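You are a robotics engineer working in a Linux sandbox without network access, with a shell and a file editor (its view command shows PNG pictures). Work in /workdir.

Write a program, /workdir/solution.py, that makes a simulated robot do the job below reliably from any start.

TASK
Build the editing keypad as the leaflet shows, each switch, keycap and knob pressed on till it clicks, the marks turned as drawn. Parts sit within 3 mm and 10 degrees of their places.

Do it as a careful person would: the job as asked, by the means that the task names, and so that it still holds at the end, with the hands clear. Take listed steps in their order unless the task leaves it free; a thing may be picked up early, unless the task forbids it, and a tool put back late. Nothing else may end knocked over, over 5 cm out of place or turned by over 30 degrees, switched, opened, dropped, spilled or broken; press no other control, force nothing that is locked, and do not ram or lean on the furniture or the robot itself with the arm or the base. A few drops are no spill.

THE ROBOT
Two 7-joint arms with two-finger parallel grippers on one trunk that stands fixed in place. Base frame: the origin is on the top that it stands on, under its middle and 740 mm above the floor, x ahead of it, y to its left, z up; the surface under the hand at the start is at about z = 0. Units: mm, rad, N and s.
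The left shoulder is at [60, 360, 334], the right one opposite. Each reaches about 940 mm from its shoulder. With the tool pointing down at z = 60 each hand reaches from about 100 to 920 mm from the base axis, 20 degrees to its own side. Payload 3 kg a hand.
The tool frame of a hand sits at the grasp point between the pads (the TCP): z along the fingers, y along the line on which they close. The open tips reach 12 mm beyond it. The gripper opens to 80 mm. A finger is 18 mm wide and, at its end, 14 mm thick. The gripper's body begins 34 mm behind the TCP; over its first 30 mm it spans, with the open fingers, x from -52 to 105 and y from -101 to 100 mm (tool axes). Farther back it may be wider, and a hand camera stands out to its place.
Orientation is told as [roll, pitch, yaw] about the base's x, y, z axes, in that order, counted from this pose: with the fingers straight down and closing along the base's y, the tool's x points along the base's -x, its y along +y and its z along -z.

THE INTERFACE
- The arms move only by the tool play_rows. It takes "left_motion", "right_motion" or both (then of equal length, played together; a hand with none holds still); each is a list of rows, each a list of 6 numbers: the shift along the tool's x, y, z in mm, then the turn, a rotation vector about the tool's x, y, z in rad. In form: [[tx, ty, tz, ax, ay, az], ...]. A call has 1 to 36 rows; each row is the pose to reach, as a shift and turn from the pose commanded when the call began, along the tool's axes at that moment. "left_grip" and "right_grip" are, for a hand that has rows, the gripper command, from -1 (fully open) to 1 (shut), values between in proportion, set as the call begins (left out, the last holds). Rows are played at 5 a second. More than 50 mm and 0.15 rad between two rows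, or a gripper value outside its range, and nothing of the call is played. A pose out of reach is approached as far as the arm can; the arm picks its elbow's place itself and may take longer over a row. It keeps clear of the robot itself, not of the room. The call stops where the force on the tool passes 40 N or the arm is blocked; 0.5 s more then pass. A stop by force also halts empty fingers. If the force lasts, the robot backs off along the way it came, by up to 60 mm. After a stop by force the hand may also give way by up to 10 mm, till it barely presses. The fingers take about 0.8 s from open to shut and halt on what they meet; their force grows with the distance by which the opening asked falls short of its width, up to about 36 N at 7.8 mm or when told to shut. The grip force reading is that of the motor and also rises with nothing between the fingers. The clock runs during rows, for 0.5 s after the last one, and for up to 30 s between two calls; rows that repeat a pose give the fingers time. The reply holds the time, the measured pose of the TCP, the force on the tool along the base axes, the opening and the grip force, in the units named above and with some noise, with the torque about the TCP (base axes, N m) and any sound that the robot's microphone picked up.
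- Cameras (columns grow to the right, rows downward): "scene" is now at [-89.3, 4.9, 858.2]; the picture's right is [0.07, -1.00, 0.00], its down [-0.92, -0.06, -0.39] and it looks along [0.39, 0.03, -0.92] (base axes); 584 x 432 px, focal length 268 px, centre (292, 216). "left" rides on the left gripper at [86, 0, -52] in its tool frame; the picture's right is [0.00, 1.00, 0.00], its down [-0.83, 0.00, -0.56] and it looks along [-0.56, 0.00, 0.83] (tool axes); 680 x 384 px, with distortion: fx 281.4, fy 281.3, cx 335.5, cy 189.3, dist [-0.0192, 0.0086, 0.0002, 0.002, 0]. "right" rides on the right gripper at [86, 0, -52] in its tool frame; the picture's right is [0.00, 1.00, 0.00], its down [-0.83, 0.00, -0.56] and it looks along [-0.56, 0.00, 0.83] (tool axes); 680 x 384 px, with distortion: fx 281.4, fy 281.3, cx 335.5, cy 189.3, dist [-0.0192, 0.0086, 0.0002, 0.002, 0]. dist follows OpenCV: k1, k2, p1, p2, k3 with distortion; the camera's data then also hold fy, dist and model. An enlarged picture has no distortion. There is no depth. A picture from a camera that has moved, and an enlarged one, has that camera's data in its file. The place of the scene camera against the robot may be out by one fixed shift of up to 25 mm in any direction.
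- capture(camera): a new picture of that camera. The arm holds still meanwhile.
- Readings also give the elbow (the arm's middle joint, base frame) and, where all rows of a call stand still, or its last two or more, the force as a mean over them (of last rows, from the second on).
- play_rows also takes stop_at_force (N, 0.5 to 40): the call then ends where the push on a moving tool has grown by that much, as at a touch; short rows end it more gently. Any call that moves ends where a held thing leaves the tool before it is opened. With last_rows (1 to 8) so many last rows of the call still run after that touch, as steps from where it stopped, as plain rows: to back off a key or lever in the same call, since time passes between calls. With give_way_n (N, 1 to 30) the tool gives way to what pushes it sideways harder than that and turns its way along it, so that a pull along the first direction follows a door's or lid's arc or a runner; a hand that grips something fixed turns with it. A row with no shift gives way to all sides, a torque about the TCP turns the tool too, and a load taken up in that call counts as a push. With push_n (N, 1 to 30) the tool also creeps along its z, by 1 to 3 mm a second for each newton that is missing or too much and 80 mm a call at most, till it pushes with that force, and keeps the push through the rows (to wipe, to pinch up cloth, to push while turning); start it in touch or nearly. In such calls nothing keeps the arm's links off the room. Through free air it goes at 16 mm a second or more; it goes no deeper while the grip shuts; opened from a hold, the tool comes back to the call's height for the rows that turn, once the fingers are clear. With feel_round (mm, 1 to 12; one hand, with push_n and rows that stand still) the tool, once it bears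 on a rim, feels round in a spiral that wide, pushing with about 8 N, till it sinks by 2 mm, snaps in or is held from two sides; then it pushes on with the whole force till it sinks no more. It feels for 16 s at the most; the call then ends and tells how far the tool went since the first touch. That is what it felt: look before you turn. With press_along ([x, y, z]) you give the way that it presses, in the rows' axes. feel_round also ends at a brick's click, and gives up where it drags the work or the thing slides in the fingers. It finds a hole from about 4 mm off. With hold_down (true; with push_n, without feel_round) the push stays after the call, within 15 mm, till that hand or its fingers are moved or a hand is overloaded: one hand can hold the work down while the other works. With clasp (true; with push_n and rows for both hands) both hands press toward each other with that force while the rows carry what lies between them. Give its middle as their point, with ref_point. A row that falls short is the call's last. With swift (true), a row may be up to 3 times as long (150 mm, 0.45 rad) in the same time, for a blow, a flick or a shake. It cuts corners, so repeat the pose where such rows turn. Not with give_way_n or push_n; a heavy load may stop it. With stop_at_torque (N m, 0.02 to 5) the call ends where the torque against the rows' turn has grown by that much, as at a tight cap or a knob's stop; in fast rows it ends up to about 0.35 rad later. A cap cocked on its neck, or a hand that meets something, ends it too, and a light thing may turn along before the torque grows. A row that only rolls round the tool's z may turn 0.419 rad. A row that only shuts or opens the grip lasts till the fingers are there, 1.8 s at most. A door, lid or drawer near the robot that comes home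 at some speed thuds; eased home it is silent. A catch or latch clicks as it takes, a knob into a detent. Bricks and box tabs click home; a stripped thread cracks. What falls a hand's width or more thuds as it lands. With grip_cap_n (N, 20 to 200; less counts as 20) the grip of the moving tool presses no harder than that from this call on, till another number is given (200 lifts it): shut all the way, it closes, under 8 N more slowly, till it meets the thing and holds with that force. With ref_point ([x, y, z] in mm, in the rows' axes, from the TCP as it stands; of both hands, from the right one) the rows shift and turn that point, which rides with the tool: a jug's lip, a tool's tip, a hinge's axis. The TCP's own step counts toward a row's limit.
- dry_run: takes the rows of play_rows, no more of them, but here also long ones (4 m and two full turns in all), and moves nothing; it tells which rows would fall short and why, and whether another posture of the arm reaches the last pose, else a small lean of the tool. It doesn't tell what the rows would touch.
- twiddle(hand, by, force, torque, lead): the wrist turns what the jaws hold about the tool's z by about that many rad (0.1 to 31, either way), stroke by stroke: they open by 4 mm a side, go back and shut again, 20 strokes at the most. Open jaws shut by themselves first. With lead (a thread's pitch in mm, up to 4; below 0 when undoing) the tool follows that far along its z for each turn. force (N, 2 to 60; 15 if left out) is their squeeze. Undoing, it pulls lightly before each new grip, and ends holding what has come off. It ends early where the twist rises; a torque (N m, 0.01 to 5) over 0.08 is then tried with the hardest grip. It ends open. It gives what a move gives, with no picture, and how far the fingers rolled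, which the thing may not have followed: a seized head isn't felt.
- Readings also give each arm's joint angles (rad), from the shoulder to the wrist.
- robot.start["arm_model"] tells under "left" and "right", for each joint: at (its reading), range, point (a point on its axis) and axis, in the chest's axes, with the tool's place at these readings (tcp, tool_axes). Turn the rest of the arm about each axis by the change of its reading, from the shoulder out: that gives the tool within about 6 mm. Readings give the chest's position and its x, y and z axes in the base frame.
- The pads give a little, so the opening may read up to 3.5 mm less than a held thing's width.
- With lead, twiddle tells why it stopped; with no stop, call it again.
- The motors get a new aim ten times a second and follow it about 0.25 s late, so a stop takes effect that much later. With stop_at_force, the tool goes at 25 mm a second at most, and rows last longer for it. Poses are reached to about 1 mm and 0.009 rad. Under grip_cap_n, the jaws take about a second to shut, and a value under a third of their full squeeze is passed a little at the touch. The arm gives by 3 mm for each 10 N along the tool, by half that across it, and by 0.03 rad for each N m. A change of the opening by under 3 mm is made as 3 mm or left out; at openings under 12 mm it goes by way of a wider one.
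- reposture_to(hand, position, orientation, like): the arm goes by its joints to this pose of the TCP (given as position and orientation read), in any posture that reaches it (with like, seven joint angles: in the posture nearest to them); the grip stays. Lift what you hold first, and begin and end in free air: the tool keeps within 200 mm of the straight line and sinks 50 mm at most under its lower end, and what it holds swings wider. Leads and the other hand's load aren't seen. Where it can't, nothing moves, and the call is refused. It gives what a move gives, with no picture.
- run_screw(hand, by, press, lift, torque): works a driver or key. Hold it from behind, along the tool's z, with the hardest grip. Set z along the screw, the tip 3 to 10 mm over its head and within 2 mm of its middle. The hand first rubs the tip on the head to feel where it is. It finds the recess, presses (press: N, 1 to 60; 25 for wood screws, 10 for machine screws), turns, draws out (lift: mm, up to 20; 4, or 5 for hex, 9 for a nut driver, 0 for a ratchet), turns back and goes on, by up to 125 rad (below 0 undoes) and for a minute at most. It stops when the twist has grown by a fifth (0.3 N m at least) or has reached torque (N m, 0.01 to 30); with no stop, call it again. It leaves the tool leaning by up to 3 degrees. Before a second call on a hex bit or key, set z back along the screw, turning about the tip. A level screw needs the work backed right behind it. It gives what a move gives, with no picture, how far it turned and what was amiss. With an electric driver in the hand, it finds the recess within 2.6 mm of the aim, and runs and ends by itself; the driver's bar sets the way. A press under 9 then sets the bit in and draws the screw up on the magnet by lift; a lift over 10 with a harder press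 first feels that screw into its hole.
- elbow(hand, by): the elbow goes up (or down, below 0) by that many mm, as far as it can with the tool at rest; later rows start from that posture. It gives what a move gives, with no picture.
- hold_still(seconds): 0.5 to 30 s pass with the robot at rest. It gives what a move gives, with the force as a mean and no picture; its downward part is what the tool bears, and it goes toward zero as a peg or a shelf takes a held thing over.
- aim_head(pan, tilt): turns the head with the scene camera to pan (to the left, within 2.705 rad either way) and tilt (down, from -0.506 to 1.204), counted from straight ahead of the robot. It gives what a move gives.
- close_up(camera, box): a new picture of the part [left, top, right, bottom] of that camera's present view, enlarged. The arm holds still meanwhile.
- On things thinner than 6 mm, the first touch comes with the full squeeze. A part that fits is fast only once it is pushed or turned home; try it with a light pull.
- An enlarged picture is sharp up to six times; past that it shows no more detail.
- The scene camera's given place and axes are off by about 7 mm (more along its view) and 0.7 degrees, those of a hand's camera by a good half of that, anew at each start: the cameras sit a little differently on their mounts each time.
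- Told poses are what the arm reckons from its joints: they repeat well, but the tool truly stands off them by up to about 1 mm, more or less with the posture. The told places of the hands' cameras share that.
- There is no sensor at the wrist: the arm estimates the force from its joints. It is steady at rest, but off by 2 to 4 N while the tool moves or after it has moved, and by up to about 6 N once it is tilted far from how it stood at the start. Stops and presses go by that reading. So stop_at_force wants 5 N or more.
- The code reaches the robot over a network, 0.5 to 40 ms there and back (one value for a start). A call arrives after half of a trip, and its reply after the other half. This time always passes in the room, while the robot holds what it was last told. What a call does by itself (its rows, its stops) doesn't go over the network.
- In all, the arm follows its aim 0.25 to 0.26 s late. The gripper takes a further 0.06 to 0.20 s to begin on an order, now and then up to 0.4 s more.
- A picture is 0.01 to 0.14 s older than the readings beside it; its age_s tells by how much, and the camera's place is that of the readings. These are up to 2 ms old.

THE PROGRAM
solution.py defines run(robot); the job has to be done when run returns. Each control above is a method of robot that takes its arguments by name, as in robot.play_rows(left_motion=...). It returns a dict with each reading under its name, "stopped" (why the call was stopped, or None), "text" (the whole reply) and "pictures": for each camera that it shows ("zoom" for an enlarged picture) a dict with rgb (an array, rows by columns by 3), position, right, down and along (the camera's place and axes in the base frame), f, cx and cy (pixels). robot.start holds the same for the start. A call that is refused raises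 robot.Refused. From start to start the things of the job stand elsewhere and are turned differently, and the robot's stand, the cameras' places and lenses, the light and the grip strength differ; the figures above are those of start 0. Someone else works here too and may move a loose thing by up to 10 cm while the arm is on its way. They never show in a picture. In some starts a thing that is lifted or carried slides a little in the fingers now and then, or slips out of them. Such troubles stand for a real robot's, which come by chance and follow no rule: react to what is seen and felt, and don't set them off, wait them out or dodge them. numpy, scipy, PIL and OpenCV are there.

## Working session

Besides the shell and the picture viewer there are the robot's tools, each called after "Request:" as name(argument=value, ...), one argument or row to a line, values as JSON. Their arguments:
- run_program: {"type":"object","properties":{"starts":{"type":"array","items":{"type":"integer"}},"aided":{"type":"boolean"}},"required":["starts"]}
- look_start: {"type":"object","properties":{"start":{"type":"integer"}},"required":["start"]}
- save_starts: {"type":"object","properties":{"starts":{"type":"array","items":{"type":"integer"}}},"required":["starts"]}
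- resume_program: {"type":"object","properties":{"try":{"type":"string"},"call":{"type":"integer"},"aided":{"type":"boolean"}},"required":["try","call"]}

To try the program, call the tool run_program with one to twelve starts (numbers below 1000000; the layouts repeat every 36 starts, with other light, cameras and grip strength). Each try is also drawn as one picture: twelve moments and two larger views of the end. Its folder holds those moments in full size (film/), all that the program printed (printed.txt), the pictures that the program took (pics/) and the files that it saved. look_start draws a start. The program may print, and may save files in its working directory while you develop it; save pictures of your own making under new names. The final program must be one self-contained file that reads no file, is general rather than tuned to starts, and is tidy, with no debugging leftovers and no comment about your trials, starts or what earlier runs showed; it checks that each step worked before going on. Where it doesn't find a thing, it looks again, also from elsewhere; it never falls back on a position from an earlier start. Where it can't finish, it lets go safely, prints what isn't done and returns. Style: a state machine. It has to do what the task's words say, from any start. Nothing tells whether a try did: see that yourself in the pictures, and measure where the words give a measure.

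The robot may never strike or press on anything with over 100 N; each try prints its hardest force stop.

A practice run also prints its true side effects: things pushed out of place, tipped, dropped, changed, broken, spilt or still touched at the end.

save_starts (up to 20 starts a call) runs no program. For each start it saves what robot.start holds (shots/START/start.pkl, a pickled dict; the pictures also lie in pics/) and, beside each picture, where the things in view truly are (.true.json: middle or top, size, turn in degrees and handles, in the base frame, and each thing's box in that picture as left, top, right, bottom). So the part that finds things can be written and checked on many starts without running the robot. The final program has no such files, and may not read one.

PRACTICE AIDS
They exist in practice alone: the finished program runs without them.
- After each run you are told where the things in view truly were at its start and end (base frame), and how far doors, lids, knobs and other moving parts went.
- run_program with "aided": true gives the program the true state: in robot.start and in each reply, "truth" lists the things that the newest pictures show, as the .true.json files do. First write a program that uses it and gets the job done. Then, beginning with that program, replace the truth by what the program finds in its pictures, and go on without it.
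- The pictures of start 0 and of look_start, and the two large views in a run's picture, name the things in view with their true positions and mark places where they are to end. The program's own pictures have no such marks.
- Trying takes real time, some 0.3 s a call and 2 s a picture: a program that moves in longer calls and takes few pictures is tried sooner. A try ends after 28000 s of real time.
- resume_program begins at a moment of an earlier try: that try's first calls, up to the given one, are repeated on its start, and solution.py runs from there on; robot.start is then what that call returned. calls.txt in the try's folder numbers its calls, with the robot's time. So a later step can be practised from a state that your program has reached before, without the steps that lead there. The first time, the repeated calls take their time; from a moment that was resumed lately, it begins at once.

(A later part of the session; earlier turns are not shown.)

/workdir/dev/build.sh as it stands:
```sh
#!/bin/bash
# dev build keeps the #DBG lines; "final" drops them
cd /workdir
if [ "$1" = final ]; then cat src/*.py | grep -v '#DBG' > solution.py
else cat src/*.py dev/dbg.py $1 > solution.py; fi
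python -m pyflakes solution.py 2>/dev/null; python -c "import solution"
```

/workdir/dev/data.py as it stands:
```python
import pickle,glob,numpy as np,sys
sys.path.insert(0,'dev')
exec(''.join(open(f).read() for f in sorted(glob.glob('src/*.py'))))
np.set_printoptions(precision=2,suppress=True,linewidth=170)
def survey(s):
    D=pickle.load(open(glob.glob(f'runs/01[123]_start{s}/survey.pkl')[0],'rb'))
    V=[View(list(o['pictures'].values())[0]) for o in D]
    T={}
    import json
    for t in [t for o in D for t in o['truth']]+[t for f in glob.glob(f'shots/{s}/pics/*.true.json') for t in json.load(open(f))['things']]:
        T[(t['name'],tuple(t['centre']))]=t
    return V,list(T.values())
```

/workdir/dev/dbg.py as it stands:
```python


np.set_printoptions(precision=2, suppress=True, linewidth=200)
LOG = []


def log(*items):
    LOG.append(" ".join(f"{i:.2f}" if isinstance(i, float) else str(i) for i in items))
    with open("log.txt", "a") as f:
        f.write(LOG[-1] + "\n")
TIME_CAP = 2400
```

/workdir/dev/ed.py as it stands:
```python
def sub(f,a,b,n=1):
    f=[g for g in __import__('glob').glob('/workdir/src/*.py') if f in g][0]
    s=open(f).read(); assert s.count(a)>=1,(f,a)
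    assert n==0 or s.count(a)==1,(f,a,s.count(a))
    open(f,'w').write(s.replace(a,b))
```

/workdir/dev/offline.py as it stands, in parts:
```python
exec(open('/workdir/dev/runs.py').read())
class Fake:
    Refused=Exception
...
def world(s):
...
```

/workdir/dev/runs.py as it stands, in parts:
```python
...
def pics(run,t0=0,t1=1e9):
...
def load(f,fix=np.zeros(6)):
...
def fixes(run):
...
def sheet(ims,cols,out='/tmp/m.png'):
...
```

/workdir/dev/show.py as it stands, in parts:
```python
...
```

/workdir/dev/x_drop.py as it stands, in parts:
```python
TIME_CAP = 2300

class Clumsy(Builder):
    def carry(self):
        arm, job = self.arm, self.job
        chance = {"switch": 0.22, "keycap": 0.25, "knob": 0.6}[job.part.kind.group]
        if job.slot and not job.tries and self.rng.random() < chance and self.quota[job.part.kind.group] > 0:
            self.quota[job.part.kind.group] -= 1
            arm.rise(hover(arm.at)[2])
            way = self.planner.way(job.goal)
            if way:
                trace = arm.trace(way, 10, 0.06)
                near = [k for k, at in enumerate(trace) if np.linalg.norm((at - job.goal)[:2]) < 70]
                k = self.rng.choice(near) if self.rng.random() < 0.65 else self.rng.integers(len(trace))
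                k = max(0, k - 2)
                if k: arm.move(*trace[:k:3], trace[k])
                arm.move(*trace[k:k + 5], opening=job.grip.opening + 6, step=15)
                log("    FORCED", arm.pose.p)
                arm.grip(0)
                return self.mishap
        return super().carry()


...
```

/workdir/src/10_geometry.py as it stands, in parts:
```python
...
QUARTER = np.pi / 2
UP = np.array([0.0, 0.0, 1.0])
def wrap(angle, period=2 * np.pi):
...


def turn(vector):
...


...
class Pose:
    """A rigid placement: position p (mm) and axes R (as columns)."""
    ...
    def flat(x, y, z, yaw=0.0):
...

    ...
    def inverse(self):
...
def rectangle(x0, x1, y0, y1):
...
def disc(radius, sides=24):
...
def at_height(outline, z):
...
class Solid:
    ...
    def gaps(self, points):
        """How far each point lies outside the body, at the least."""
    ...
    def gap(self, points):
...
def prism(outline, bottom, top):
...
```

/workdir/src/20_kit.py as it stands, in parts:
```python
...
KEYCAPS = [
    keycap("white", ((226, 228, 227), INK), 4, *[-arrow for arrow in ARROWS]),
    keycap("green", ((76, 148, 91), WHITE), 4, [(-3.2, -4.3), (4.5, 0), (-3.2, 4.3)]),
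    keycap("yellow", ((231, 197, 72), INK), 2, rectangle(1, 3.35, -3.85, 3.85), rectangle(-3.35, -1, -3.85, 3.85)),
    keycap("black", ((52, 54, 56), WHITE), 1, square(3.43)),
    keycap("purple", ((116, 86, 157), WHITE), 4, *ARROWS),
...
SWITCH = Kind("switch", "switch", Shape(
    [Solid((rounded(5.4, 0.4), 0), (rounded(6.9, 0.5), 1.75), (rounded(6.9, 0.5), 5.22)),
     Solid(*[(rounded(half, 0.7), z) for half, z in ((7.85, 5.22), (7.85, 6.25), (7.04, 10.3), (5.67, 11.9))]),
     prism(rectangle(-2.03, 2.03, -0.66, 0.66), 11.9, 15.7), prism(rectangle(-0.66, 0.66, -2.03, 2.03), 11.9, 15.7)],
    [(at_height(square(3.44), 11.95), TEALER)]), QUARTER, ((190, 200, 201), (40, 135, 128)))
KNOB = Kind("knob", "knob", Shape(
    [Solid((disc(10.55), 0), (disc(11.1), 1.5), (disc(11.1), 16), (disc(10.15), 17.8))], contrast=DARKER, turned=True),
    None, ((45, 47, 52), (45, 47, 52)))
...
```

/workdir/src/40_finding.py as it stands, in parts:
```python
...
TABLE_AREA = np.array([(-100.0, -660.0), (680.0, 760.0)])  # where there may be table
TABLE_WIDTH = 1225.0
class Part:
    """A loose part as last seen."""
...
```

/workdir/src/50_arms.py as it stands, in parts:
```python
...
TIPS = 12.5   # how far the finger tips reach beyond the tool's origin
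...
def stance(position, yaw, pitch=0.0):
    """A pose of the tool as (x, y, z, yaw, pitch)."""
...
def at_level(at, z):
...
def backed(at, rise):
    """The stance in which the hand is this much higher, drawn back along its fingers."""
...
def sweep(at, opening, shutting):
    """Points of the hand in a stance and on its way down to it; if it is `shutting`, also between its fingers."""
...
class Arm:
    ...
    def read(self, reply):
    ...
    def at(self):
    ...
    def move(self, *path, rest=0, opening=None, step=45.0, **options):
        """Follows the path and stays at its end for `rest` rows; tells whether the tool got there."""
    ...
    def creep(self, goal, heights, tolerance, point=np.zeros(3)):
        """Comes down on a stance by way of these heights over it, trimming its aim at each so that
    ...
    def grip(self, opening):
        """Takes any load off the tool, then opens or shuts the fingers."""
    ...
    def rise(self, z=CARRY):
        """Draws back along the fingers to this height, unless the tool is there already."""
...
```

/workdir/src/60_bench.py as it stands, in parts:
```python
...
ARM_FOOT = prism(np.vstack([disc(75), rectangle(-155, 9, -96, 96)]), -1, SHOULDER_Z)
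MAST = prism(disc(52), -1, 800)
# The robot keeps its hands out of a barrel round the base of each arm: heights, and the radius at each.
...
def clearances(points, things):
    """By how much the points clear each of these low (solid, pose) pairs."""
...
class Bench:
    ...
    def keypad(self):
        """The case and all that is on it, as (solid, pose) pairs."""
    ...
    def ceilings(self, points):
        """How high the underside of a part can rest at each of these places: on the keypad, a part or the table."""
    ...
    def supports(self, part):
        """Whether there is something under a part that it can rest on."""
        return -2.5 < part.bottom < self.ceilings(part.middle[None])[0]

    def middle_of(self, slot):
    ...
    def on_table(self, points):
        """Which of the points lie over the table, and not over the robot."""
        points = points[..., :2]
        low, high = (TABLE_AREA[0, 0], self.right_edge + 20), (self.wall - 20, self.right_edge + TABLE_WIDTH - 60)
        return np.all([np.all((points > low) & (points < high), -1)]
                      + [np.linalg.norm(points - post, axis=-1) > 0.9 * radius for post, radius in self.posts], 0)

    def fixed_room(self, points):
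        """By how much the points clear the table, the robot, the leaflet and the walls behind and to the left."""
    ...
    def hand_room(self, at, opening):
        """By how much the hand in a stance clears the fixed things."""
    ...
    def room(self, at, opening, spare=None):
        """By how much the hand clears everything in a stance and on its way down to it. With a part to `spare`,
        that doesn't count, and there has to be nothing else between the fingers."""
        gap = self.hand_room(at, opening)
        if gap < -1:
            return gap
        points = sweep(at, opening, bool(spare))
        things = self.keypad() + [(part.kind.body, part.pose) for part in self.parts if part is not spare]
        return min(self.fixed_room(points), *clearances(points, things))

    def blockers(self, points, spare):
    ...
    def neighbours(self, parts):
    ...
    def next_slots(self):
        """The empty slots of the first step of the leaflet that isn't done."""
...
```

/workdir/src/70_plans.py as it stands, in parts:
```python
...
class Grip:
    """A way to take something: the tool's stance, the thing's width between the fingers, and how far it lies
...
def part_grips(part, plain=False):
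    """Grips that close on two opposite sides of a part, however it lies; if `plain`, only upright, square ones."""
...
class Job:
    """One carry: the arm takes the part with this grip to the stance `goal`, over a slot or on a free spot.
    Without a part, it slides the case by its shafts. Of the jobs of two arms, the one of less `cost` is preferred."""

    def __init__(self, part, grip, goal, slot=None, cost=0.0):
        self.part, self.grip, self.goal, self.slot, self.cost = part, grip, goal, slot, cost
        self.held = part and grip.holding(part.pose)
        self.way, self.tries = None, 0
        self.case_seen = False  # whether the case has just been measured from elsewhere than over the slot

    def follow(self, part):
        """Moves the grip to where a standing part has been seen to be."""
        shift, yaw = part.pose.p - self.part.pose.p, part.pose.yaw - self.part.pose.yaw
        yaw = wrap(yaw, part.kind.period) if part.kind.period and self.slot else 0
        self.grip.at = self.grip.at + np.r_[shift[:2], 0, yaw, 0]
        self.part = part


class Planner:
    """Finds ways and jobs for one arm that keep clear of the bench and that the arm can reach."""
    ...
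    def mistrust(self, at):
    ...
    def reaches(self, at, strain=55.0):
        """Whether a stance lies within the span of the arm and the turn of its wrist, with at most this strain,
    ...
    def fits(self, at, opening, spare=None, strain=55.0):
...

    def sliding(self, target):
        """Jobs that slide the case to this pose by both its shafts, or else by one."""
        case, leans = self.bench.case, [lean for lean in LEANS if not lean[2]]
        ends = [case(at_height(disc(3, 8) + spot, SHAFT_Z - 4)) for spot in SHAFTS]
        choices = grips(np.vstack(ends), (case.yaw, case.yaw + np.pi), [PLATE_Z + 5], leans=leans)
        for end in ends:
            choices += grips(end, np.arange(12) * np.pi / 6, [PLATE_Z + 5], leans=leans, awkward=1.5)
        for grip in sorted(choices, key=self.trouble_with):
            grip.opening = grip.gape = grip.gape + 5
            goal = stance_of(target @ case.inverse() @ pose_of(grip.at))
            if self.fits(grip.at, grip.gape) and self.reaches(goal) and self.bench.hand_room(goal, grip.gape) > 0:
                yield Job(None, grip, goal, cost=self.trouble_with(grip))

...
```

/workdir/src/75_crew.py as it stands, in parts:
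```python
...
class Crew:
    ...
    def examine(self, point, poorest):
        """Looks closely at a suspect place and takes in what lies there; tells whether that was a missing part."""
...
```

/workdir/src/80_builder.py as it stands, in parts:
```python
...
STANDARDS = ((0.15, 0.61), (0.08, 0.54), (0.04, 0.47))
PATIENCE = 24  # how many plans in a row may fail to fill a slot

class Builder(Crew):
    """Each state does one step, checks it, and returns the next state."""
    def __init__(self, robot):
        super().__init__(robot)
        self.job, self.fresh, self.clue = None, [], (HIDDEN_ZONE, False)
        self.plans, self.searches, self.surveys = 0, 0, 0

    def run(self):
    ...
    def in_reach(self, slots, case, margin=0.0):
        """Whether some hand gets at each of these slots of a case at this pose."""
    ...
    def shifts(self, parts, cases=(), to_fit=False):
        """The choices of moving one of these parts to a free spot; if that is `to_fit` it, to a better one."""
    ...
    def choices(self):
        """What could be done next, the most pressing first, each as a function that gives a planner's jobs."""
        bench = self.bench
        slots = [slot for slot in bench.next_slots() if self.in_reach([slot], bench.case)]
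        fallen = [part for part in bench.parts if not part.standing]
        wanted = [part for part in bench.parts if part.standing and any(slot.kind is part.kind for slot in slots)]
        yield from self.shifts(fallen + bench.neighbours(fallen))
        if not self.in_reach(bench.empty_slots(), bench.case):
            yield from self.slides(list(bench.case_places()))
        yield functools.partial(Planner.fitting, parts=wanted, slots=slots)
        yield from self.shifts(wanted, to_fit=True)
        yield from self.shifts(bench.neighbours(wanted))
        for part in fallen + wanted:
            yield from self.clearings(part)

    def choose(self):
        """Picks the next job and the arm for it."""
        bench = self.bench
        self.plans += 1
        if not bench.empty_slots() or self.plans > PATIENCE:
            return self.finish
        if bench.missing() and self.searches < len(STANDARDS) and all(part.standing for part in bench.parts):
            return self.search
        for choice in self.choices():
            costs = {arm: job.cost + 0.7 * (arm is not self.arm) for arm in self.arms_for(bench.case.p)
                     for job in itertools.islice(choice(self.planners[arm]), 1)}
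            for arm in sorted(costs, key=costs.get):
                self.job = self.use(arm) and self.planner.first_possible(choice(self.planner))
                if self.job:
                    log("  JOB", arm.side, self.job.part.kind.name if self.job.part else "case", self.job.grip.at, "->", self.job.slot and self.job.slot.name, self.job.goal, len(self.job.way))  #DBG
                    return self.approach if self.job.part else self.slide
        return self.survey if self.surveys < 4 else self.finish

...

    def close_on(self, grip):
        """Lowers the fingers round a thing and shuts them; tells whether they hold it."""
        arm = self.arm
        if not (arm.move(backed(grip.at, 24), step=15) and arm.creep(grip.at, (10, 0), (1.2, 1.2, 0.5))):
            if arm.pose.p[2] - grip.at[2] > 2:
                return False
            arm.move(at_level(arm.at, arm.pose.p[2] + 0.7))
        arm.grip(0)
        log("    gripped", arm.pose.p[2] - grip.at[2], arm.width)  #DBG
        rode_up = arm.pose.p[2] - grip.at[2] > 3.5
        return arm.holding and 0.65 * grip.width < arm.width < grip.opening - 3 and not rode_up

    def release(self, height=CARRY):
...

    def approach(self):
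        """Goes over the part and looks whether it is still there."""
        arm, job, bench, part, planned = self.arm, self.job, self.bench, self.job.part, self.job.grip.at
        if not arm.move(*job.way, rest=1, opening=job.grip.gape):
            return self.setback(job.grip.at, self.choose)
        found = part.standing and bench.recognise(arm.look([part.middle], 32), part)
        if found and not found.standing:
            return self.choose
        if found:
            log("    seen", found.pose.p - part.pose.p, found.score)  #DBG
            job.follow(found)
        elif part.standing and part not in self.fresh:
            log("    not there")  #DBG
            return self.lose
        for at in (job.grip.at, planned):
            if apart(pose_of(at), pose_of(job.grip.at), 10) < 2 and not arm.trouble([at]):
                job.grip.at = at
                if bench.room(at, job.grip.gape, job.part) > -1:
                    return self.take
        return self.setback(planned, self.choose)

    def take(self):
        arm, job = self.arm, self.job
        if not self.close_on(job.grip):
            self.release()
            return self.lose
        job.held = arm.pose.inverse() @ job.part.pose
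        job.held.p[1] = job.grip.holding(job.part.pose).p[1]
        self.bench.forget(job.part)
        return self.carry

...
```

```bash
cd /workdir && python - <<'E'
exec(open('/workdir/dev/runs.py').read())
run='041_start289'
P=pics(run,992,1005)[-3:]+pics(run,1055,1068)[-3:]
print(P)
sheet([cv2.imread(f) for f in P],3)
im=cv2.imread('/tmp/m.png'); cv2.imwrite('/tmp/m.png',cv2.resize(im,None,fx=0.75,fy=0.75,interpolation=cv2.INTER_AREA))
E
grep -n "JOB.*orange\|examined" runs/041_start289/log.txt | sed 's/np.float64//g; s/array//g' | cut -c1-200 | tail -16; sed -n 1,60p src/20_kit.py
```

```text
['runs/041_start289/pics/1007_zoom.png', 'runs/041_start289/pics/1010_zoom.png', 'runs/041_start289/pics/1014_zoom.png', 'runs/041_start289/pics/1049_zoom.png', 'runs/041_start289/pics/1052_zoom.png', 'runs/041_start289/pics/1064_zoom.png']
656:  JOB left orange keycap [ 372.14 -177.81   13.3    -0.55    0.  ] -> orange keycap [162.85 -76.14  48.5   -2.15   0.  ] 1
683:      examined [ 214.8 -110.9   34. ] [ 214.8 -110.9   34. ] [('orange keycap', ([ 211.09, -106.07,   34.61]), (24.8), 37, (1.0)), ('orange keycap', ([ 211.09, -106.07,   34.61]), (24.8), 37, (1.0
685:  JOB left orange keycap [ 215.45 -108.38   51.27   -0.5    -0.5 ] -> None [ 317.35 -114.16   26.48   -2.15   -0.5 ] 3
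707:      examined [ 211.09 -106.07   34.61] [ 211.09 -106.07   34.61] [('orange keycap', ([ 211.38, -100.68,   34.59]), (24.4), 42, (1.0)), ('orange keycap', ([ 211.38, -100.68,   34.59]), (24.4), 42
738:  JOB left orange keycap [ 209.62 -115.05   50.88   -0.6    -0.5 ] -> None [ 346.46 -155.72   26.48   -2.14   -0.5 ] 3
760:      examined [ 211.38 -100.68   34.59] [ 211.38 -100.68   34.59] [('orange keycap', ([211.24, -99.5 ,  35.09]), (24.7), 47, (0.99)), ('orange keycap', ([211.24, -99.5 ,  35.09]), (24.7), 47, (0.
891:  JOB left orange keycap [223.71 -91.42  51.19  -0.52  -0.5 ] -> None [ 306.31 -115.8    26.48   -2.16   -0.5 ] 3
913:      examined [211.24 -99.5   35.09] [211.24 -99.5   35.09] [('orange keycap', ([ 202.63, -119.53,   33.36]), (24.7), 23, (0.98)), ('orange keycap', ([204.23, -91.53,  42.45]), (32.7), 109, (0.56
915:  JOB left orange keycap [ 202.76 -134.28   46.2    -0.49   -0.5 ] -> None [ 305.97 -115.75   21.48   -2.16   -0.5 ] 3
933:      examined [ 202.63 -119.53   33.36] [ 202.63 -119.53   33.36] [('orange keycap', ([ 192.54, -125.5 ,   34.51]), (24.4), 41, (1.0)), ('orange keycap', ([ 192.54, -125.5 ,   34.51]), (24.4), 41
935:  JOB left orange keycap [ 191.76 -140.14   50.84   -0.52   -0.5 ] -> None [ 316.65 -125.7    26.48   -2.17   -0.5 ] 3
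952:      examined [ 192.54 -125.5    34.51] [ 192.54 -125.5    34.51] [('orange keycap', ([ 185.8 , -131.47,   33.8 ]), (24.6), 30, (1.0)), ('orange keycap', ([ 185.8 , -131.47,   33.81]), (24.6), 30
983:  JOB left orange keycap [ 199.42 -126.42   48.54   -0.7    -0.5 ] -> None [ 306.24 -116.1    23.98   -2.2    -0.5 ] 3
1000:      examined [ 185.8  -131.47   33.8 ] [ 185.8  -131.47   33.8 ] [('orange keycap', ([ 184.99, -130.42,   34.06]), (24.6), 32, (1.0)), ('orange keycap', ([ 184.99, -130.42,   34.06]), (24.6), 3
1002:  JOB left orange keycap [ 184.18 -129.2    48.26    3.75    0.  ] -> None [ 309.76 -107.84   24.3    -2.2    -0.11] 1
1019:      examined [ 184.99 -130.42   34.06] [ 184.99 -130.42   34.06] [('orange keycap', ([ 191.17, -138.6 ,   29.99]), (24.4), 1, (1.0)), ('orange keycap', ([ 191.17, -138.6 ,   29.99]), (24.4), 1,
# ---------------------------------------------------------------- the kit

DARKER, LIGHTER, TEALER, ANY = np.full(3, -0.58), np.full(3, 0.58), np.array([-0.95, -0.2, -0.2]), np.zeros(3)


class Shape:
    """What a camera sees of a thing: convex solids; flat marks, each a counter-clockwise outline with
    the way the colour changes on entering it (`contrast` is that for the solids); and covers, solids that
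    only hide what lies behind them. A shape that is `turned` looks the same from all round its z axis."""

    def __init__(self, solids=(), marks=(), covers=(), spacing=0.5, contrast=ANY, turned=False):
        self.solids, self.marks, self.covers = list(solids), list(marks), list(covers)
        self.spacing, self.contrast, self.turned = spacing, contrast, turned


class Kind:
    """A kind of part: its shape, the turn after which it looks the same, and the colours of body and mark."""

    def __init__(self, name, group, shape, period, colours):
        self.name, self.group, self.shape, self.period = name, group, shape, period
        self.colours = np.array(colours, float)
        self.face, self.top, self.width, self.tips = SIZES[group]
        self.points, self.middle = np.vstack([solid.points for solid in shape.solids]), self.top / 2 * UP
        self.blank = shape if group == "switch" else Shape(shape.solids, [UNDERSIDES[group]], turned=shape.turned)
        self.body = prism(square(self.width / 2) if period else disc(self.width / 2, 16), 0, self.top)


# Heights over the underside of a part's marked face and its top, its width, and where the finger tips hold it.
SIZES = {"switch": (12.0, 15.7, 15.7, 3.3), "keycap": (10.8, 10.8, 18.3, 0.8), "knob": (17.8, 17.8, 22.4, 4.0)}
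UNDERSIDES = {"keycap": (at_height(square(2.2)[::-1], 0), DARKER), "knob": (at_height(disc(3.2, 12)[::-1], 0), DARKER)}
WHITE, INK = (255, 255, 255), (45, 43, 43)


def keycap(name, colours, quarters, *marks):
    skirt = rounded(9.15, 1.2)
    body = Solid((skirt, 0), (skirt, 3.35), (rounded(7.6, 1.8), 10), (rounded(6.8, 1.3), 10.5))
    contrast = LIGHTER if colours[1] is WHITE else DARKER
    shape = Shape([body], [(at_height(np.array(mark, float), 10.8), contrast) for mark in marks])
    return Kind(name + " keycap", "keycap", shape, quarters * QUARTER, colours)


ARROWS = [np.array([(x, -3.22), (x + 4.93, 0), (x, 3.22)]) for x in (-4.93, 0)]
PLUS = [np.array([(4.45, -1.14), (4.45, 1.14), (1.14, 1.14)]) @ turn((0, 0, k * QUARTER))[:2, :2].T for k in range(4)]
# The keycaps in the leaflet's order, with their marks as drawn when the shafts are on the right.
KEYCAPS = [
    keycap("white", ((226, 228, 227), INK), 4, *[-arrow for arrow in ARROWS]),
    keycap("green", ((76, 148, 91), WHITE), 4, [(-3.2, -4.3), (4.5, 0), (-3.2, 4.3)]),
    keycap("yellow", ((231, 197, 72), INK), 2, rectangle(1, 3.35, -3.85, 3.85), rectangle(-3.35, -1, -3.85, 3.85)),
    keycap("black", ((52, 54, 56), WHITE), 1, square(3.43)),
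    keycap("purple", ((116, 86, 157), WHITE), 4, *ARROWS),
    keycap("red", ((180, 62, 60), WHITE), 1, disc(3.93)),
    keycap("blue", ((60, 108, 183), WHITE), 1, np.vstack(PLUS)),
    keycap("pink", ((229, 150, 174), INK), 2, rectangle(-4.4, 4.4, -1.12, 1.12)),
    keycap("orange", ((218, 126, 61), INK), 1, disc(4.55, 4)),
]
SWITCH = Kind("switch", "switch", Shape(
    [Solid((rounded(5.4, 0.4), 0), (rounded(6.9, 0.5), 1.75), (rounded(6.9, 0.5), 5.22)),
     Solid(*[(rounded(half, 0.7), z) for half, z in ((7.85, 5.22), (7.85, 6.25), (7.04, 10.3), (5.67, 11.9))]),
     prism(rectangle(-2.03, 2.03, -0.66, 0.66), 11.9, 15.7), prism(rectangle(-0.66, 0.66, -2.03, 2.03), 11.9, 15.7)],
    [(at_height(square(3.44), 11.95), TEALER)]), QUARTER, ((190, 200, 201), (40, 135, 128)))
```

View /tmp/m.png

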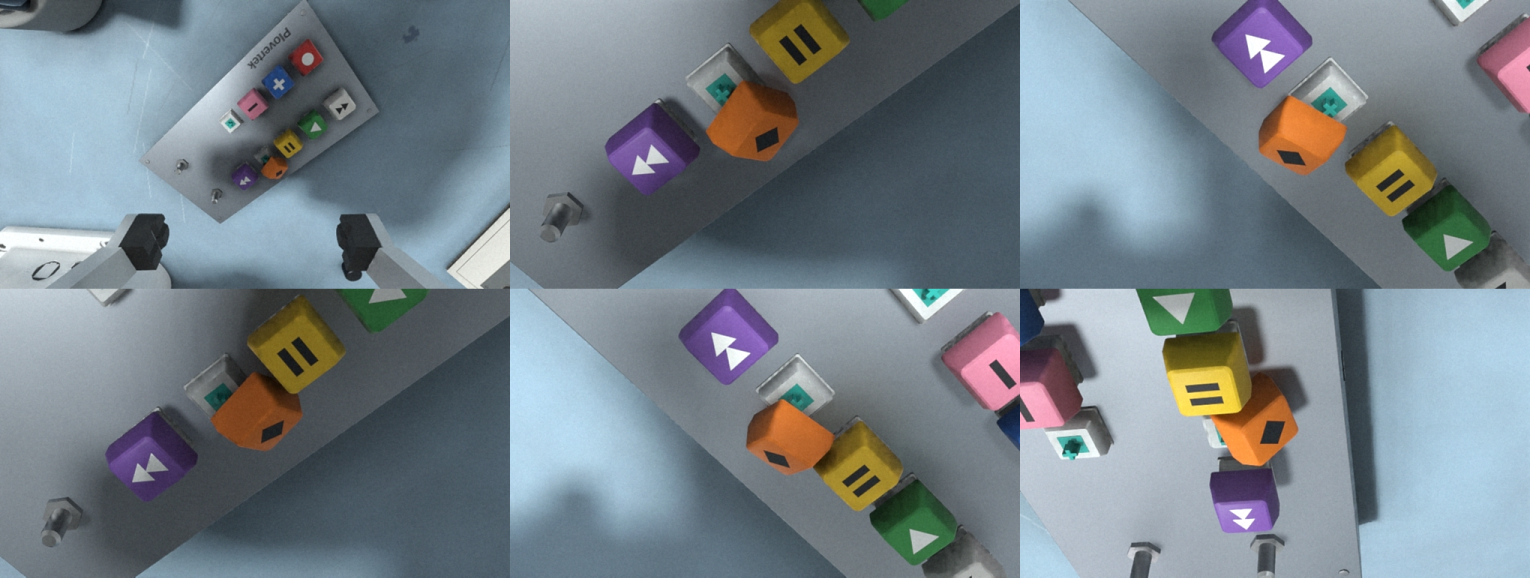

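```bash
cd /workdir && python dev/show.py 041_start289 1066 1068 210 all 2>/dev/null| grep -v 'odd\|suspects' | head -24;  python dev/show.py 041_start289 1141 1142 210 all 2>/dev/null| head; python dev/show.py 041_start289 1215 1470 170 all 2>/dev/null| grep 'choose\|JOB\|stuck\|approach'; cat > /tmp/t2.py <<'E'
exec(open('/workdir/dev/offline.py').read())
import time
run='041_start289'
F=fixes(run)
b=Builder(Fake(0)); B=b.bench
B.case=Pose.flat(184.45,-86.3,0.5,np.radians(-122.94)); B.right_edge=-480
B.leaflet,B.leaflet_margin=Pose.flat(540,-4,0,0),9
for s in B.slots: s.filled=s.kind.group=='switch' or s.kind.name.split()[0] in 'white green yellow purple red blue pink'.split()
B.parts=[Part(KNOB,Pose.flat(302,152,0,0),1),Part(KNOB,Pose.flat(364,-245,0,0),1),Part(KEYCAPS[3],Pose.flat(496,-255,0,0),1)]
for name,nums,pt in (('a',(1049,1052,1064),(211.09,-106.07,34.61)),):
    views=[load(f'runs/{run}/pics/{n}_zoom.png',F['left']) for n in nums]
    for v in views: v.screens=[]
    b.views_of=lambda *a: iter(views)
    print(b.examine(np.array(pt),0.61))
    p=B.parts[0]; print(p.kind.name,p.middle,p.standing,p.bottom, np.round(p.pose.R,2), p.pose(p.kind.points)[:,2].max())
    pickle.dump((p.pose.p,p.pose.R),open('/tmp/orange.pkl','wb'))
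    G=part_grips(p); print(len(G))
    for arm in b.arms:
        pl=b.planners[arm]; t=time.time()
        ok=[g for g in G if pl.fits(g.at,g.gape,p)]
        print(arm.side,len(ok),time.time()-t)
        for g in sorted(ok,key=pl.trouble_with)[:12]: print(g.at.round(2),round(g.width,1),round(g.aside,1),round(g.awkwardness,2))
E
python /tmp/t2.py
```

```text
choose 1067.20
 JOB right black keycap [ 496.08 -255.94 15.4 1.58 -0.3 ] -> None [ 378.11 -132.92 15.4 1. -0.3 ] 1
choose 1141.10
 JOB left black keycap [ 380.29 -130.54 13.3 -0.56 0. ] -> black keycap [ 200.3 -100.44 48.97 -2.15 0. ] 1
choose 1226.30
 JOB left orange keycap [ 209.62 -115.05 50.88 -0.6 -0.5 ] -> None [ 346.46 -155.72 26.48 -2.14 -0.5 ] 3
approach 1226.30
choose 1267.80
choose 1283.80
 JOB left black keycap [340.29 -89.84 13.3 -0.57 0. ] -> black keycap [ 200.18 -100.62 48.76 -2.15 0. ] 1
approach 1342.00
choose 1380.20
 JOB left case [ 147.01 -142.37 41.5 -2.14 0. ] -> None [ 147.01 -157.37 41.5 -2.14 0. ] 1
choose 1467.00
 JOB left black keycap [ 378.22 -130.3 13.3 2.57 0. ] -> black keycap [ 199.79 -114.65 48.03 -2.13 0. ] 1
True
orange keycap [ 211.46 -100.65   34.51] False 24.297210115153305 [[ 0.39 -0.68  0.62]
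 [ 0.92  0.3  -0.26]
 [-0.01  0.67  0.74]] 43.06479322074402
5460
left 1 8.512061834335327
[ 202.33 -125.69   50.78   -0.6    -0.5 ] 20.7 25.9 3.11
right 1 7.180961608886719
[ 202.33 -125.69   50.78   -0.6    -0.5 ] 20.7 25.9 3.11
```

```bash
cd /workdir && cat > /tmp/t3.py <<'E'
exec(open('/workdir/dev/offline.py').read())
b=Builder(Fake(0)); B=b.bench
B.case=Pose.flat(400,-200,0.5,0); B.right_edge=-480
B.leaflet,B.leaflet_margin=Pose.flat(540,-4,0,0),9
ys=np.arange(0,301,25)
print('     ',' '.join(f'{y:4d}' for y in ys))
for x in range(100,-151,-25):
    row=[]
    for y in ys:
        if np.hypot(x,y)<58 or min(f.gap(np.array([[x,y,5.]])-pl) for f,pl in B.feet)<6: row.append('   #'); continue
        p=Part(SWITCH,Pose.flat(x,y,0,0.3),1)
        G=[g for g in part_grips(p)][::3]
        r=''
        for arm in b.arms:
            pl=b.planners[arm]
            if any(pl.reaches(g.at) and B.hand_room(g.at,g.gape)>0 for g in G): r+=arm.side[0]
        row.append(f'{r or ".":>4s}')
    print(f'{x:5d}',' '.join(row),flush=True)
E
time python /tmp/t3.py; sed -n 1,30p src/40_finding.py; grep -n "on_table" src/*.py
```

```text
         0   25   50   75  100  125  150  175  200  225  250  275  300
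  100   lr   lr   lr   lr   lr   lr   lr   lr   lr   lr    l    .    #
   75   lr   lr   lr   lr   lr   lr   lr   lr   lr   lr    .    #    #
   50    #    #   lr   lr   lr   lr   lr   lr   lr   lr    .    #    #
   25    #    #    #    r   lr   lr   lr   lr   lr   lr    .    #    #
    0    #    #    #    r   lr   lr   lr   lr   lr   lr    .    #    #
  -25    #    #    #   lr   lr   lr   lr   lr   lr   lr    .    #    #
  -50    #    #   lr   lr   lr   lr   lr   lr   lr   lr    .    #    #
  -75   lr   lr   lr   lr   lr   lr   lr   lr   lr   lr    .    #    #
 -100   lr   lr   lr   lr   lr   lr   lr   lr   lr   lr   lr    #    #
 -125   lr   lr   lr   lr   lr   lr   lr   lr   lr   lr   lr   lr   lr
 -150   lr   lr   lr   lr   lr   lr   lr   lr   lr   lr   lr   lr   lr


# ---------------------------------------------------------------- finding things

TABLE_AREA = np.array([(-100.0, -660.0), (680.0, 760.0)])  # where there may be table
TABLE_WIDTH = 1225.0


class Part:
    """A loose part as last seen."""

    def __init__(self, kind, pose, score):
        self.kind, self.pose, self.score = kind, pose, score
        self.middle, self.bottom = pose(kind.middle), pose(kind.points)[:, 2].min()
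        self.standing = bool(pose.R[2, 2] > 0.98 and self.bottom < 3)  # upright on the table


class MarkBank:
    """The marks of all kinds at all turns, as small pictures to compare with."""

    DENSITY, HALF, LEVEL = 1.5, 10, 11.0

    def __init__(self):
        size = 2 * self.HALF + 1
        self.window = np.hypot(*(np.mgrid[:size, :size] - self.HALF)) <= 6.2 * self.DENSITY
        self.entries = [(kind, yaw) for kind in KINDS if kind.shape.marks
                        for yaw in np.arange(0, kind.period - 0.01, np.radians(10))]
        masks = []
        for kind, yaw in self.entries:
            mask = np.zeros((8 * size, 8 * size), np.uint8)
src/60_bench.py:91:        points = points[self.on_table(points)]
src/60_bench.py:124:        found = [part for part in find_parts(view, centre, half) if self.on_table(part.pose.p)
src/60_bench.py:140:    def on_table(self, points):
real	0m13.705s
user	0m13.881s
sys	0m0.028s
```

```bash
cd /workdir && sed -n '/^class Solid/,/^def prism/p' src/10_geometry.py; grep -n "def at_height" -A4 src/10_geometry.py; grep -n "posts" src/*.py; sed -n '/^def find_parts/,/^def /p' src/40_finding.py; sed -n '/^def footprint/,/^def /p' src/40_finding.py
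```

```text
class Solid:
    """The convex body spanned by level outlines, given as (outline, height) pairs."""

    def __init__(self, *levels):
        self.points = np.vstack([at_height(outline, z) for outline, z in levels])
        self.planes = np.unique(ConvexHull(self.points).equations.round(6), axis=0)
        self.middle = self.points.mean(0)
        self.radius = np.linalg.norm(self.points - self.middle, axis=1).max()

    def gaps(self, points):
        """How far each point lies outside the body, at the least."""
        return (points @ self.planes[:, :3].T + self.planes[:, 3]).max(1)

    def gap(self, points):
        return float(self.gaps(points).min())

    def hides(self, eye, points, grow=-0.08):
        start = self.planes[:, :3] @ eye + self.planes[:, 3] - grow
        rate = (points - eye) @ self.planes[:, :3].T
        crossing = -start / np.where(np.abs(rate) < 1e-9, 1e-9, rate)
        enter = np.where(rate < 0, crossing, -np.inf).max(1)
        leave = np.where(rate >= 0, crossing, np.inf).min(1)
        return (enter < leave) & (enter < 1) & (leave > 0)


def prism(outline, bottom, top):
101:def at_height(outline, z):
102-    return np.c_[outline, np.full(len(outline), z)]
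103-
104-
105-def grid(low, high, spacing):
src/60_bench.py:25:        self.posts = [(shoulder, 100.0) for shoulder in shoulders] + [(np.zeros(2), 50.0)]
src/60_bench.py:145:                      + [np.linalg.norm(points - post, axis=-1) > 0.9 * radius for post, radius in self.posts], 0)
src/60_bench.py:182:        gaps = [(np.linalg.norm(spots - post, axis=1) - 2 * radius - 120) / 4 for post, radius in self.posts]
def find_parts(view, centre, half):
    """The parts that stand on the table within `half` of `centre`: upright, or in the case of knobs on either end."""
    image, seen = view.flatten(Pose((*centre[:2], MARKS.LEVEL)), np.add(half, 16), MARKS.DENSITY)
    middle = (np.array(image.shape[1::-1]) - 1) / 2
    parts = []

    def add(kind, pixel, height, yaws, reaches):
        seen_at = np.r_[centre[:2] + (pixel - middle) / MARKS.DENSITY, MARKS.LEVEL]
        x, y, _ = view.on_level(view.project(seen_at), height)
        fits = [fit([view], kind.shape, Pose.flat(x, y, 0, yaw), reaches=reaches) for yaw in yaws]
        parts.append(max((Part(kind, pose, likeness(kind, pose, edges)) for pose, edges in fits),
                         key=lambda part: part.score))

    hits = MARKS.scan(image, seen)
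    while len(hits):
        distances = np.linalg.norm(hits[:, 1:3] - hits[0, 1:3], axis=1) / MARKS.DENSITY
        kind, yaws = MARKS.entries[int(hits[0, 3])][0], []
        for entry in hits[(distances < 2) & (hits[:, 0] > 0.88 * hits[0, 0]), 3]:
            rival, yaw = MARKS.entries[int(entry)]
            if rival is kind and all(abs(wrap(yaw - other, kind.period)) > 0.3 for other in yaws):
                yaws.append(yaw)
        add(kind, hits[0, 1:3], kind.face, yaws[:5], (1.2, 0.6, 0.5))
        hits = hits[distances > 12]
    grey = np.log(image.mean(2) + 10)
    darkness = cv2.GaussianBlur(grey, (0, 0), 20 * MARKS.DENSITY) - cv2.GaussianBlur(grey, (0, 0), 6 * MARKS.DENSITY)
    for row, column in np.argwhere((darkness == cv2.dilate(darkness, np.ones((31, 31)))) & (darkness > 0.15) & seen):
        patch = cv2.getRectSubPix(image, (17, 17), (float(column), float(row)))
        if np.ptp(np.median(patch, (0, 1))) < 30 and np.percentile(patch, 95) < 2 * np.median(patch) + 25:
            add(KNOB, np.array([column, row]), KNOB.top / 2, [0.0], (7, 4, 2, 1))
    return distinct([oriented(part, [view]) for part in parts if borne_out(part, view)])


def oriented(part, views):
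def footprint(view, z=0.0):
    """Middle and half size of the piece of table that a view shows."""
    corners = view.on_level(rectangle(0, view.size[0], 0, view.size[1]), z)[:, :2]
    low, high = np.maximum(corners.min(0), TABLE_AREA[0]), np.minimum(corners.max(0), TABLE_AREA[1])
    return (low + high) / 2, np.maximum((high - low) / 2, 1)


def find_edge(view):
```

```bash
cd /workdir && python - <<'E'
import sys
sys.path.insert(0,'dev')
from ed import sub
sub('60_','''MAST = prism(disc(52), -1, 800)''','''MAST = prism(np.vstack([disc(52), rectangle(-150, 0, -45, 45)]), -1, 800)  # with the strip of table behind it''')
sub('60_','''        points = points[..., :2]
        low, high = (TABLE_AREA[0, 0], self.right_edge + 20), (self.wall - 20, self.right_edge + TABLE_WIDTH - 60)
        return np.all([np.all((points > low) & (points < high), -1)]
                      + [np.linalg.norm(points - post, axis=-1) > 0.9 * radius for post, radius in self.posts], 0)
''','''        points = np.reshape(points, (-1, 3))[:, :2]
        low, high = (TABLE_AREA[0, 0], self.right_edge + 20), (self.wall - 20, self.right_edge + TABLE_WIDTH - 60)
        return np.all([np.all((points > low) & (points < high), 1)]
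                      + [foot.gaps(at_height(points, 9) - place) > 5 for foot, place in self.feet], 0)
''')
sub('60_','''if self.on_table(part.pose.p)
''','''if self.on_table(part.pose.p)[0]
''')
sub('60_','''        return -2.5 < part.bottom < self.ceilings(part.middle[None])[0]''','''        return self.on_table(part.middle)[0] and -2.5 < part.bottom < self.ceilings(part.middle[None])[0]''')
sub('60_','''        self.posts = [(shoulder, 100.0) for shoulder in shoulders] + [(np.zeros(2), 50.0)]
''','''        self.posts = [(shoulder, 320.0) for shoulder in shoulders] + [(np.zeros(2), 220.0)]  # and a handy distance
''')
sub('60_','''        gaps = [(np.linalg.norm(spots - post, axis=1) - 2 * radius - 120) / 4 for post, radius in self.posts]''','''        gaps = [(np.linalg.norm(spots - post, axis=1) - handy) / 4 for post, handy in self.posts]''')
# room in a stance: shared list of things
sub('60_','''        points = sweep(at, opening, bool(spare))
        things = self.keypad() + [(part.kind.body, part.pose) for part in self.parts if part is not spare]
        return min(self.fixed_room(points), *clearances(points, things))
''','''        return self.clearance(sweep(at, opening, bool(spare)), spare)

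    def clearance(self, points, spare):
        """By how much the points clear everything but the part to `spare`."""
        things = self.keypad() + [(part.kind.body, part.pose) for part in self.parts if part is not spare]
        return min(self.fixed_room(points), *clearances(points, things))
''')
sub('70_','''    def sliding(self, target):''','''    def nudging(self, part):
        """Jobs that push a part off its perch with the shut fingers, low down and toward where it has room."""
        points, choices = part.pose(part.kind.points), []
        heights = np.arange(part.bottom + 2, points[:, 2].max() - 2.5, 2)
        for z, octant, quarter in itertools.product(heights, range(8), range(4)):
            yaw = self.bench.case.yaw + octant * QUARTER / 2
            push = turn((0, 0, yaw + quarter * QUARTER))[:, 0]
            behind = ((part.middle - points) @ push).max() + (17 if quarter % 2 else 11.5)
            start, end = (at_level(stance(part.middle + (run - behind) * push, yaw), z + TIPS) for run in (0, 24))
            freedom = min(1.5, self.bench.clearance(points + 14 * push + 2 * UP, part))
            choices.append((0.4 * z - freedom + 3 * self.mistrust(start), start, end))
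        for cost, start, end in sorted(choices, key=lambda choice: choice[0]):
            if self.fits(start, 0) and all(self.fits(at, 0, part) for at in np.linspace(start, end, 4)[1:]):
                yield Job(part, Grip(start, 0), end, cost=cost)

    def sliding(self, target):''')
sub('70_','''    """One carry: the arm takes the part with this grip to the stance `goal`, over a slot or on a free spot.
    Without a part, it slides the case by its shafts. Of the jobs of two arms, the one of less `cost` is preferred."""
''','''    """One carry: the arm takes the part with this grip to the stance `goal`, over a slot or on a free spot.
    A grip of no width only pushes the part. Without a part, the arm slides the case by its shafts.
    Of the jobs of two arms, the one of less `cost` is preferred."""
''')
sub('80_','''PATIENCE = 24 ''','''PATIENCE = 40 ''')
sub('80_','''        self.plans, self.searches, self.surveys = 0, 0, 0
''','''        self.plans, self.searches, self.surveys, self.fumbles = 0, 0, 0, 0
''')
sub('80_','''        yield from self.shifts(fallen + bench.neighbours(fallen))
''','''        nudges = [functools.partial(Planner.nudging, part=part) for part in fallen if part.bottom > 3]
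        yield from nudges if self.fumbles > 1 else []
        yield from self.shifts(fallen + bench.neighbours(fallen))
        yield from nudges
''')
sub('80_','''        slots = [slot for slot in bench.next_slots() if self.in_reach([slot], bench.case)]
        fallen = [part for part in bench.parts if not part.standing]
''','''        fallen = [part for part in bench.parts if not part.standing]
        slots = [slot for slot in bench.next_slots() if self.in_reach([slot], bench.case)
                 and all(np.linalg.norm(part.middle - bench.middle_of(slot)) > 36 for part in fallen)]
''')
sub('80_','''                    return self.approach if self.job.part else self.slide
''','''                    return (self.approach if self.job.grip.width else self.nudge) if self.job.part else self.slide
''')
sub('80_','''    def close_on(self, grip):
        """Lowers the fingers round a thing and shuts them; tells whether they hold it."""
        arm = self.arm
        if not (arm.move(backed(grip.at, 24), step=15) and arm.creep(grip.at, (10, 0), (1.2, 1.2, 0.5))):
            if arm.pose.p[2] - grip.at[2] > 2:
                return False
            arm.move(at_level(arm.at, arm.pose.p[2] + 0.7))
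        arm.grip(0)
''','''    def lower(self, at):
        """Brings the fingers gently down to a stance; tells whether they got there, or nearly."""
        arm = self.arm
        if arm.move(backed(at, 24), step=15) and arm.creep(at, (10, 0), (1.2, 1.2, 0.5)):
            return True
        nearly = arm.pose.p[2] - at[2] <= 2
        if nearly:
            arm.move(at_level(arm.at, arm.pose.p[2] + 0.7))
        return nearly

    def close_on(self, grip):
        """Lowers the fingers round a thing and shuts them; tells whether they hold it."""
        arm = self.arm
        if not self.lower(grip.at):
            return False
        arm.grip(0)
''')
sub('80_','''    def approach(self):''','''    def nudge(self):
        """Pushes a part that the fingers get no hold of out of its corner."""
        arm, job, self.fumbles = self.arm, self.job, 0
        if arm.move(*job.way, rest=1, opening=0) and self.lower(job.grip.at):
            arm.move(at_level(job.goal, arm.at[2]), step=4, stop_at_force=10)
            log("    nudged", arm.pose.p - job.goal[:3])  #DBG
        arm.rise()
        return self.lose

    def approach(self):''')
sub('80_','''        if not self.close_on(job.grip):
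            self.release()
            return self.lose
''','''        if not self.close_on(job.grip):
            self.fumbles += 1
            self.release()
            return self.lose
        self.fumbles = 0
''')
E
dev/build.sh; cat > /tmp/t4.py <<'E'
exec(open('/workdir/dev/offline.py').read())
import time
b=Builder(Fake(0)); B=b.bench
B.case=Pose.flat(184.45,-86.3,0.5,np.radians(-122.94)); B.right_edge=-480
B.leaflet,B.leaflet_margin=Pose.flat(540,-4,0,0),9
for s in B.slots: s.filled=s.kind.group=='switch' or s.kind.name.split()[0] in 'white green yellow purple red blue pink'.split()
p=Part(KEYCAPS[8],Pose(*pickle.load(open('/tmp/orange.pkl','rb'))),1)
B.parts=[p,Part(KNOB,Pose.flat(302,152,0,0),1),Part(KNOB,Pose.flat(364,-245,0,0),1),Part(KEYCAPS[3],Pose.flat(496,-255,0,0),1)]
inv=B.case.inverse()
print('part',inv(p.middle),p.bottom)
for arm in b.arms:
    t=time.time()
    J=list(itertools.islice(b.planners[arm].nudging(p),8))
    print(arm.side,time.time()-t)
    for j in J: print(inv(j.grip.at[:3]).round(1),inv(j.goal[:3]).round(1),round(np.degrees(wrap(j.goal[3]-B.case.yaw))),round(j.cost,2))
print(B.on_table(np.array([[60,250,0],[-50,0,0],[-50,100,0],[0,70,0],[-14,-432,8],[300,0,0],[175,360,0]],float)), B.on_table(np.array([300.,0,0])))
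E
python /tmp/t4.py
```

```text
part [-2.65 30.47 34.01] 24.297210115153305
left 0.4620327949523926
[-2.6  1.9 48.3] [-2.6 25.9 48.3] 0 13.42
[-2.6  1.9 50.3] [-2.6 25.9 50.3] 0 14.22
[-2.6  1.9 52.3] [-2.6 25.9 52.3] 0 15.02
[-2.6 57.1 48.3] [-2.6 33.1 48.3] 0 21.59
[-2.6 57.1 50.3] [-2.6 33.1 50.3] 0 22.39
[-2.6 57.1 52.3] [-2.6 33.1 52.3] 0 23.19
right 0.3815927505493164
[-2.6  1.9 48.3] [-2.6 25.9 48.3] 0 13.42
[-2.6  1.9 48.3] [-2.6 25.9 48.3] -180 13.42
[-2.6  1.9 50.3] [-2.6 25.9 50.3] 0 14.22
[-2.6  1.9 50.3] [-2.6 25.9 50.3] -180 14.22
[-2.6  1.9 52.3] [-2.6 25.9 52.3] 0 15.02
[-2.6  1.9 52.3] [-2.6 25.9 52.3] -180 15.02
[-2.6 57.1 48.3] [-2.6 33.1 48.3] 0 21.59
[-2.6 57.1 48.3] [-2.6 33.1 48.3] -180 21.59
[ True False  True  True False  True  True] [ True]
```

```bash
cd /workdir && sed -e 's/log("    FORCED", arm.pose.p)/log("    FORCED", arm.pose.p); self.fumbles = 2/' -e 's/< 70\]/< 45]/' -e 's/random() < 0.65/random() < 0.9/' -e 's/TIME_CAP = 2300/TIME_CAP = 2500/' dev/x_drop.py > dev/x_nudge.py && grep -n "nudge\|slide" dev/brief.py | head; dev/build.sh dev/x_nudge.py
```

```text
(no output)
```

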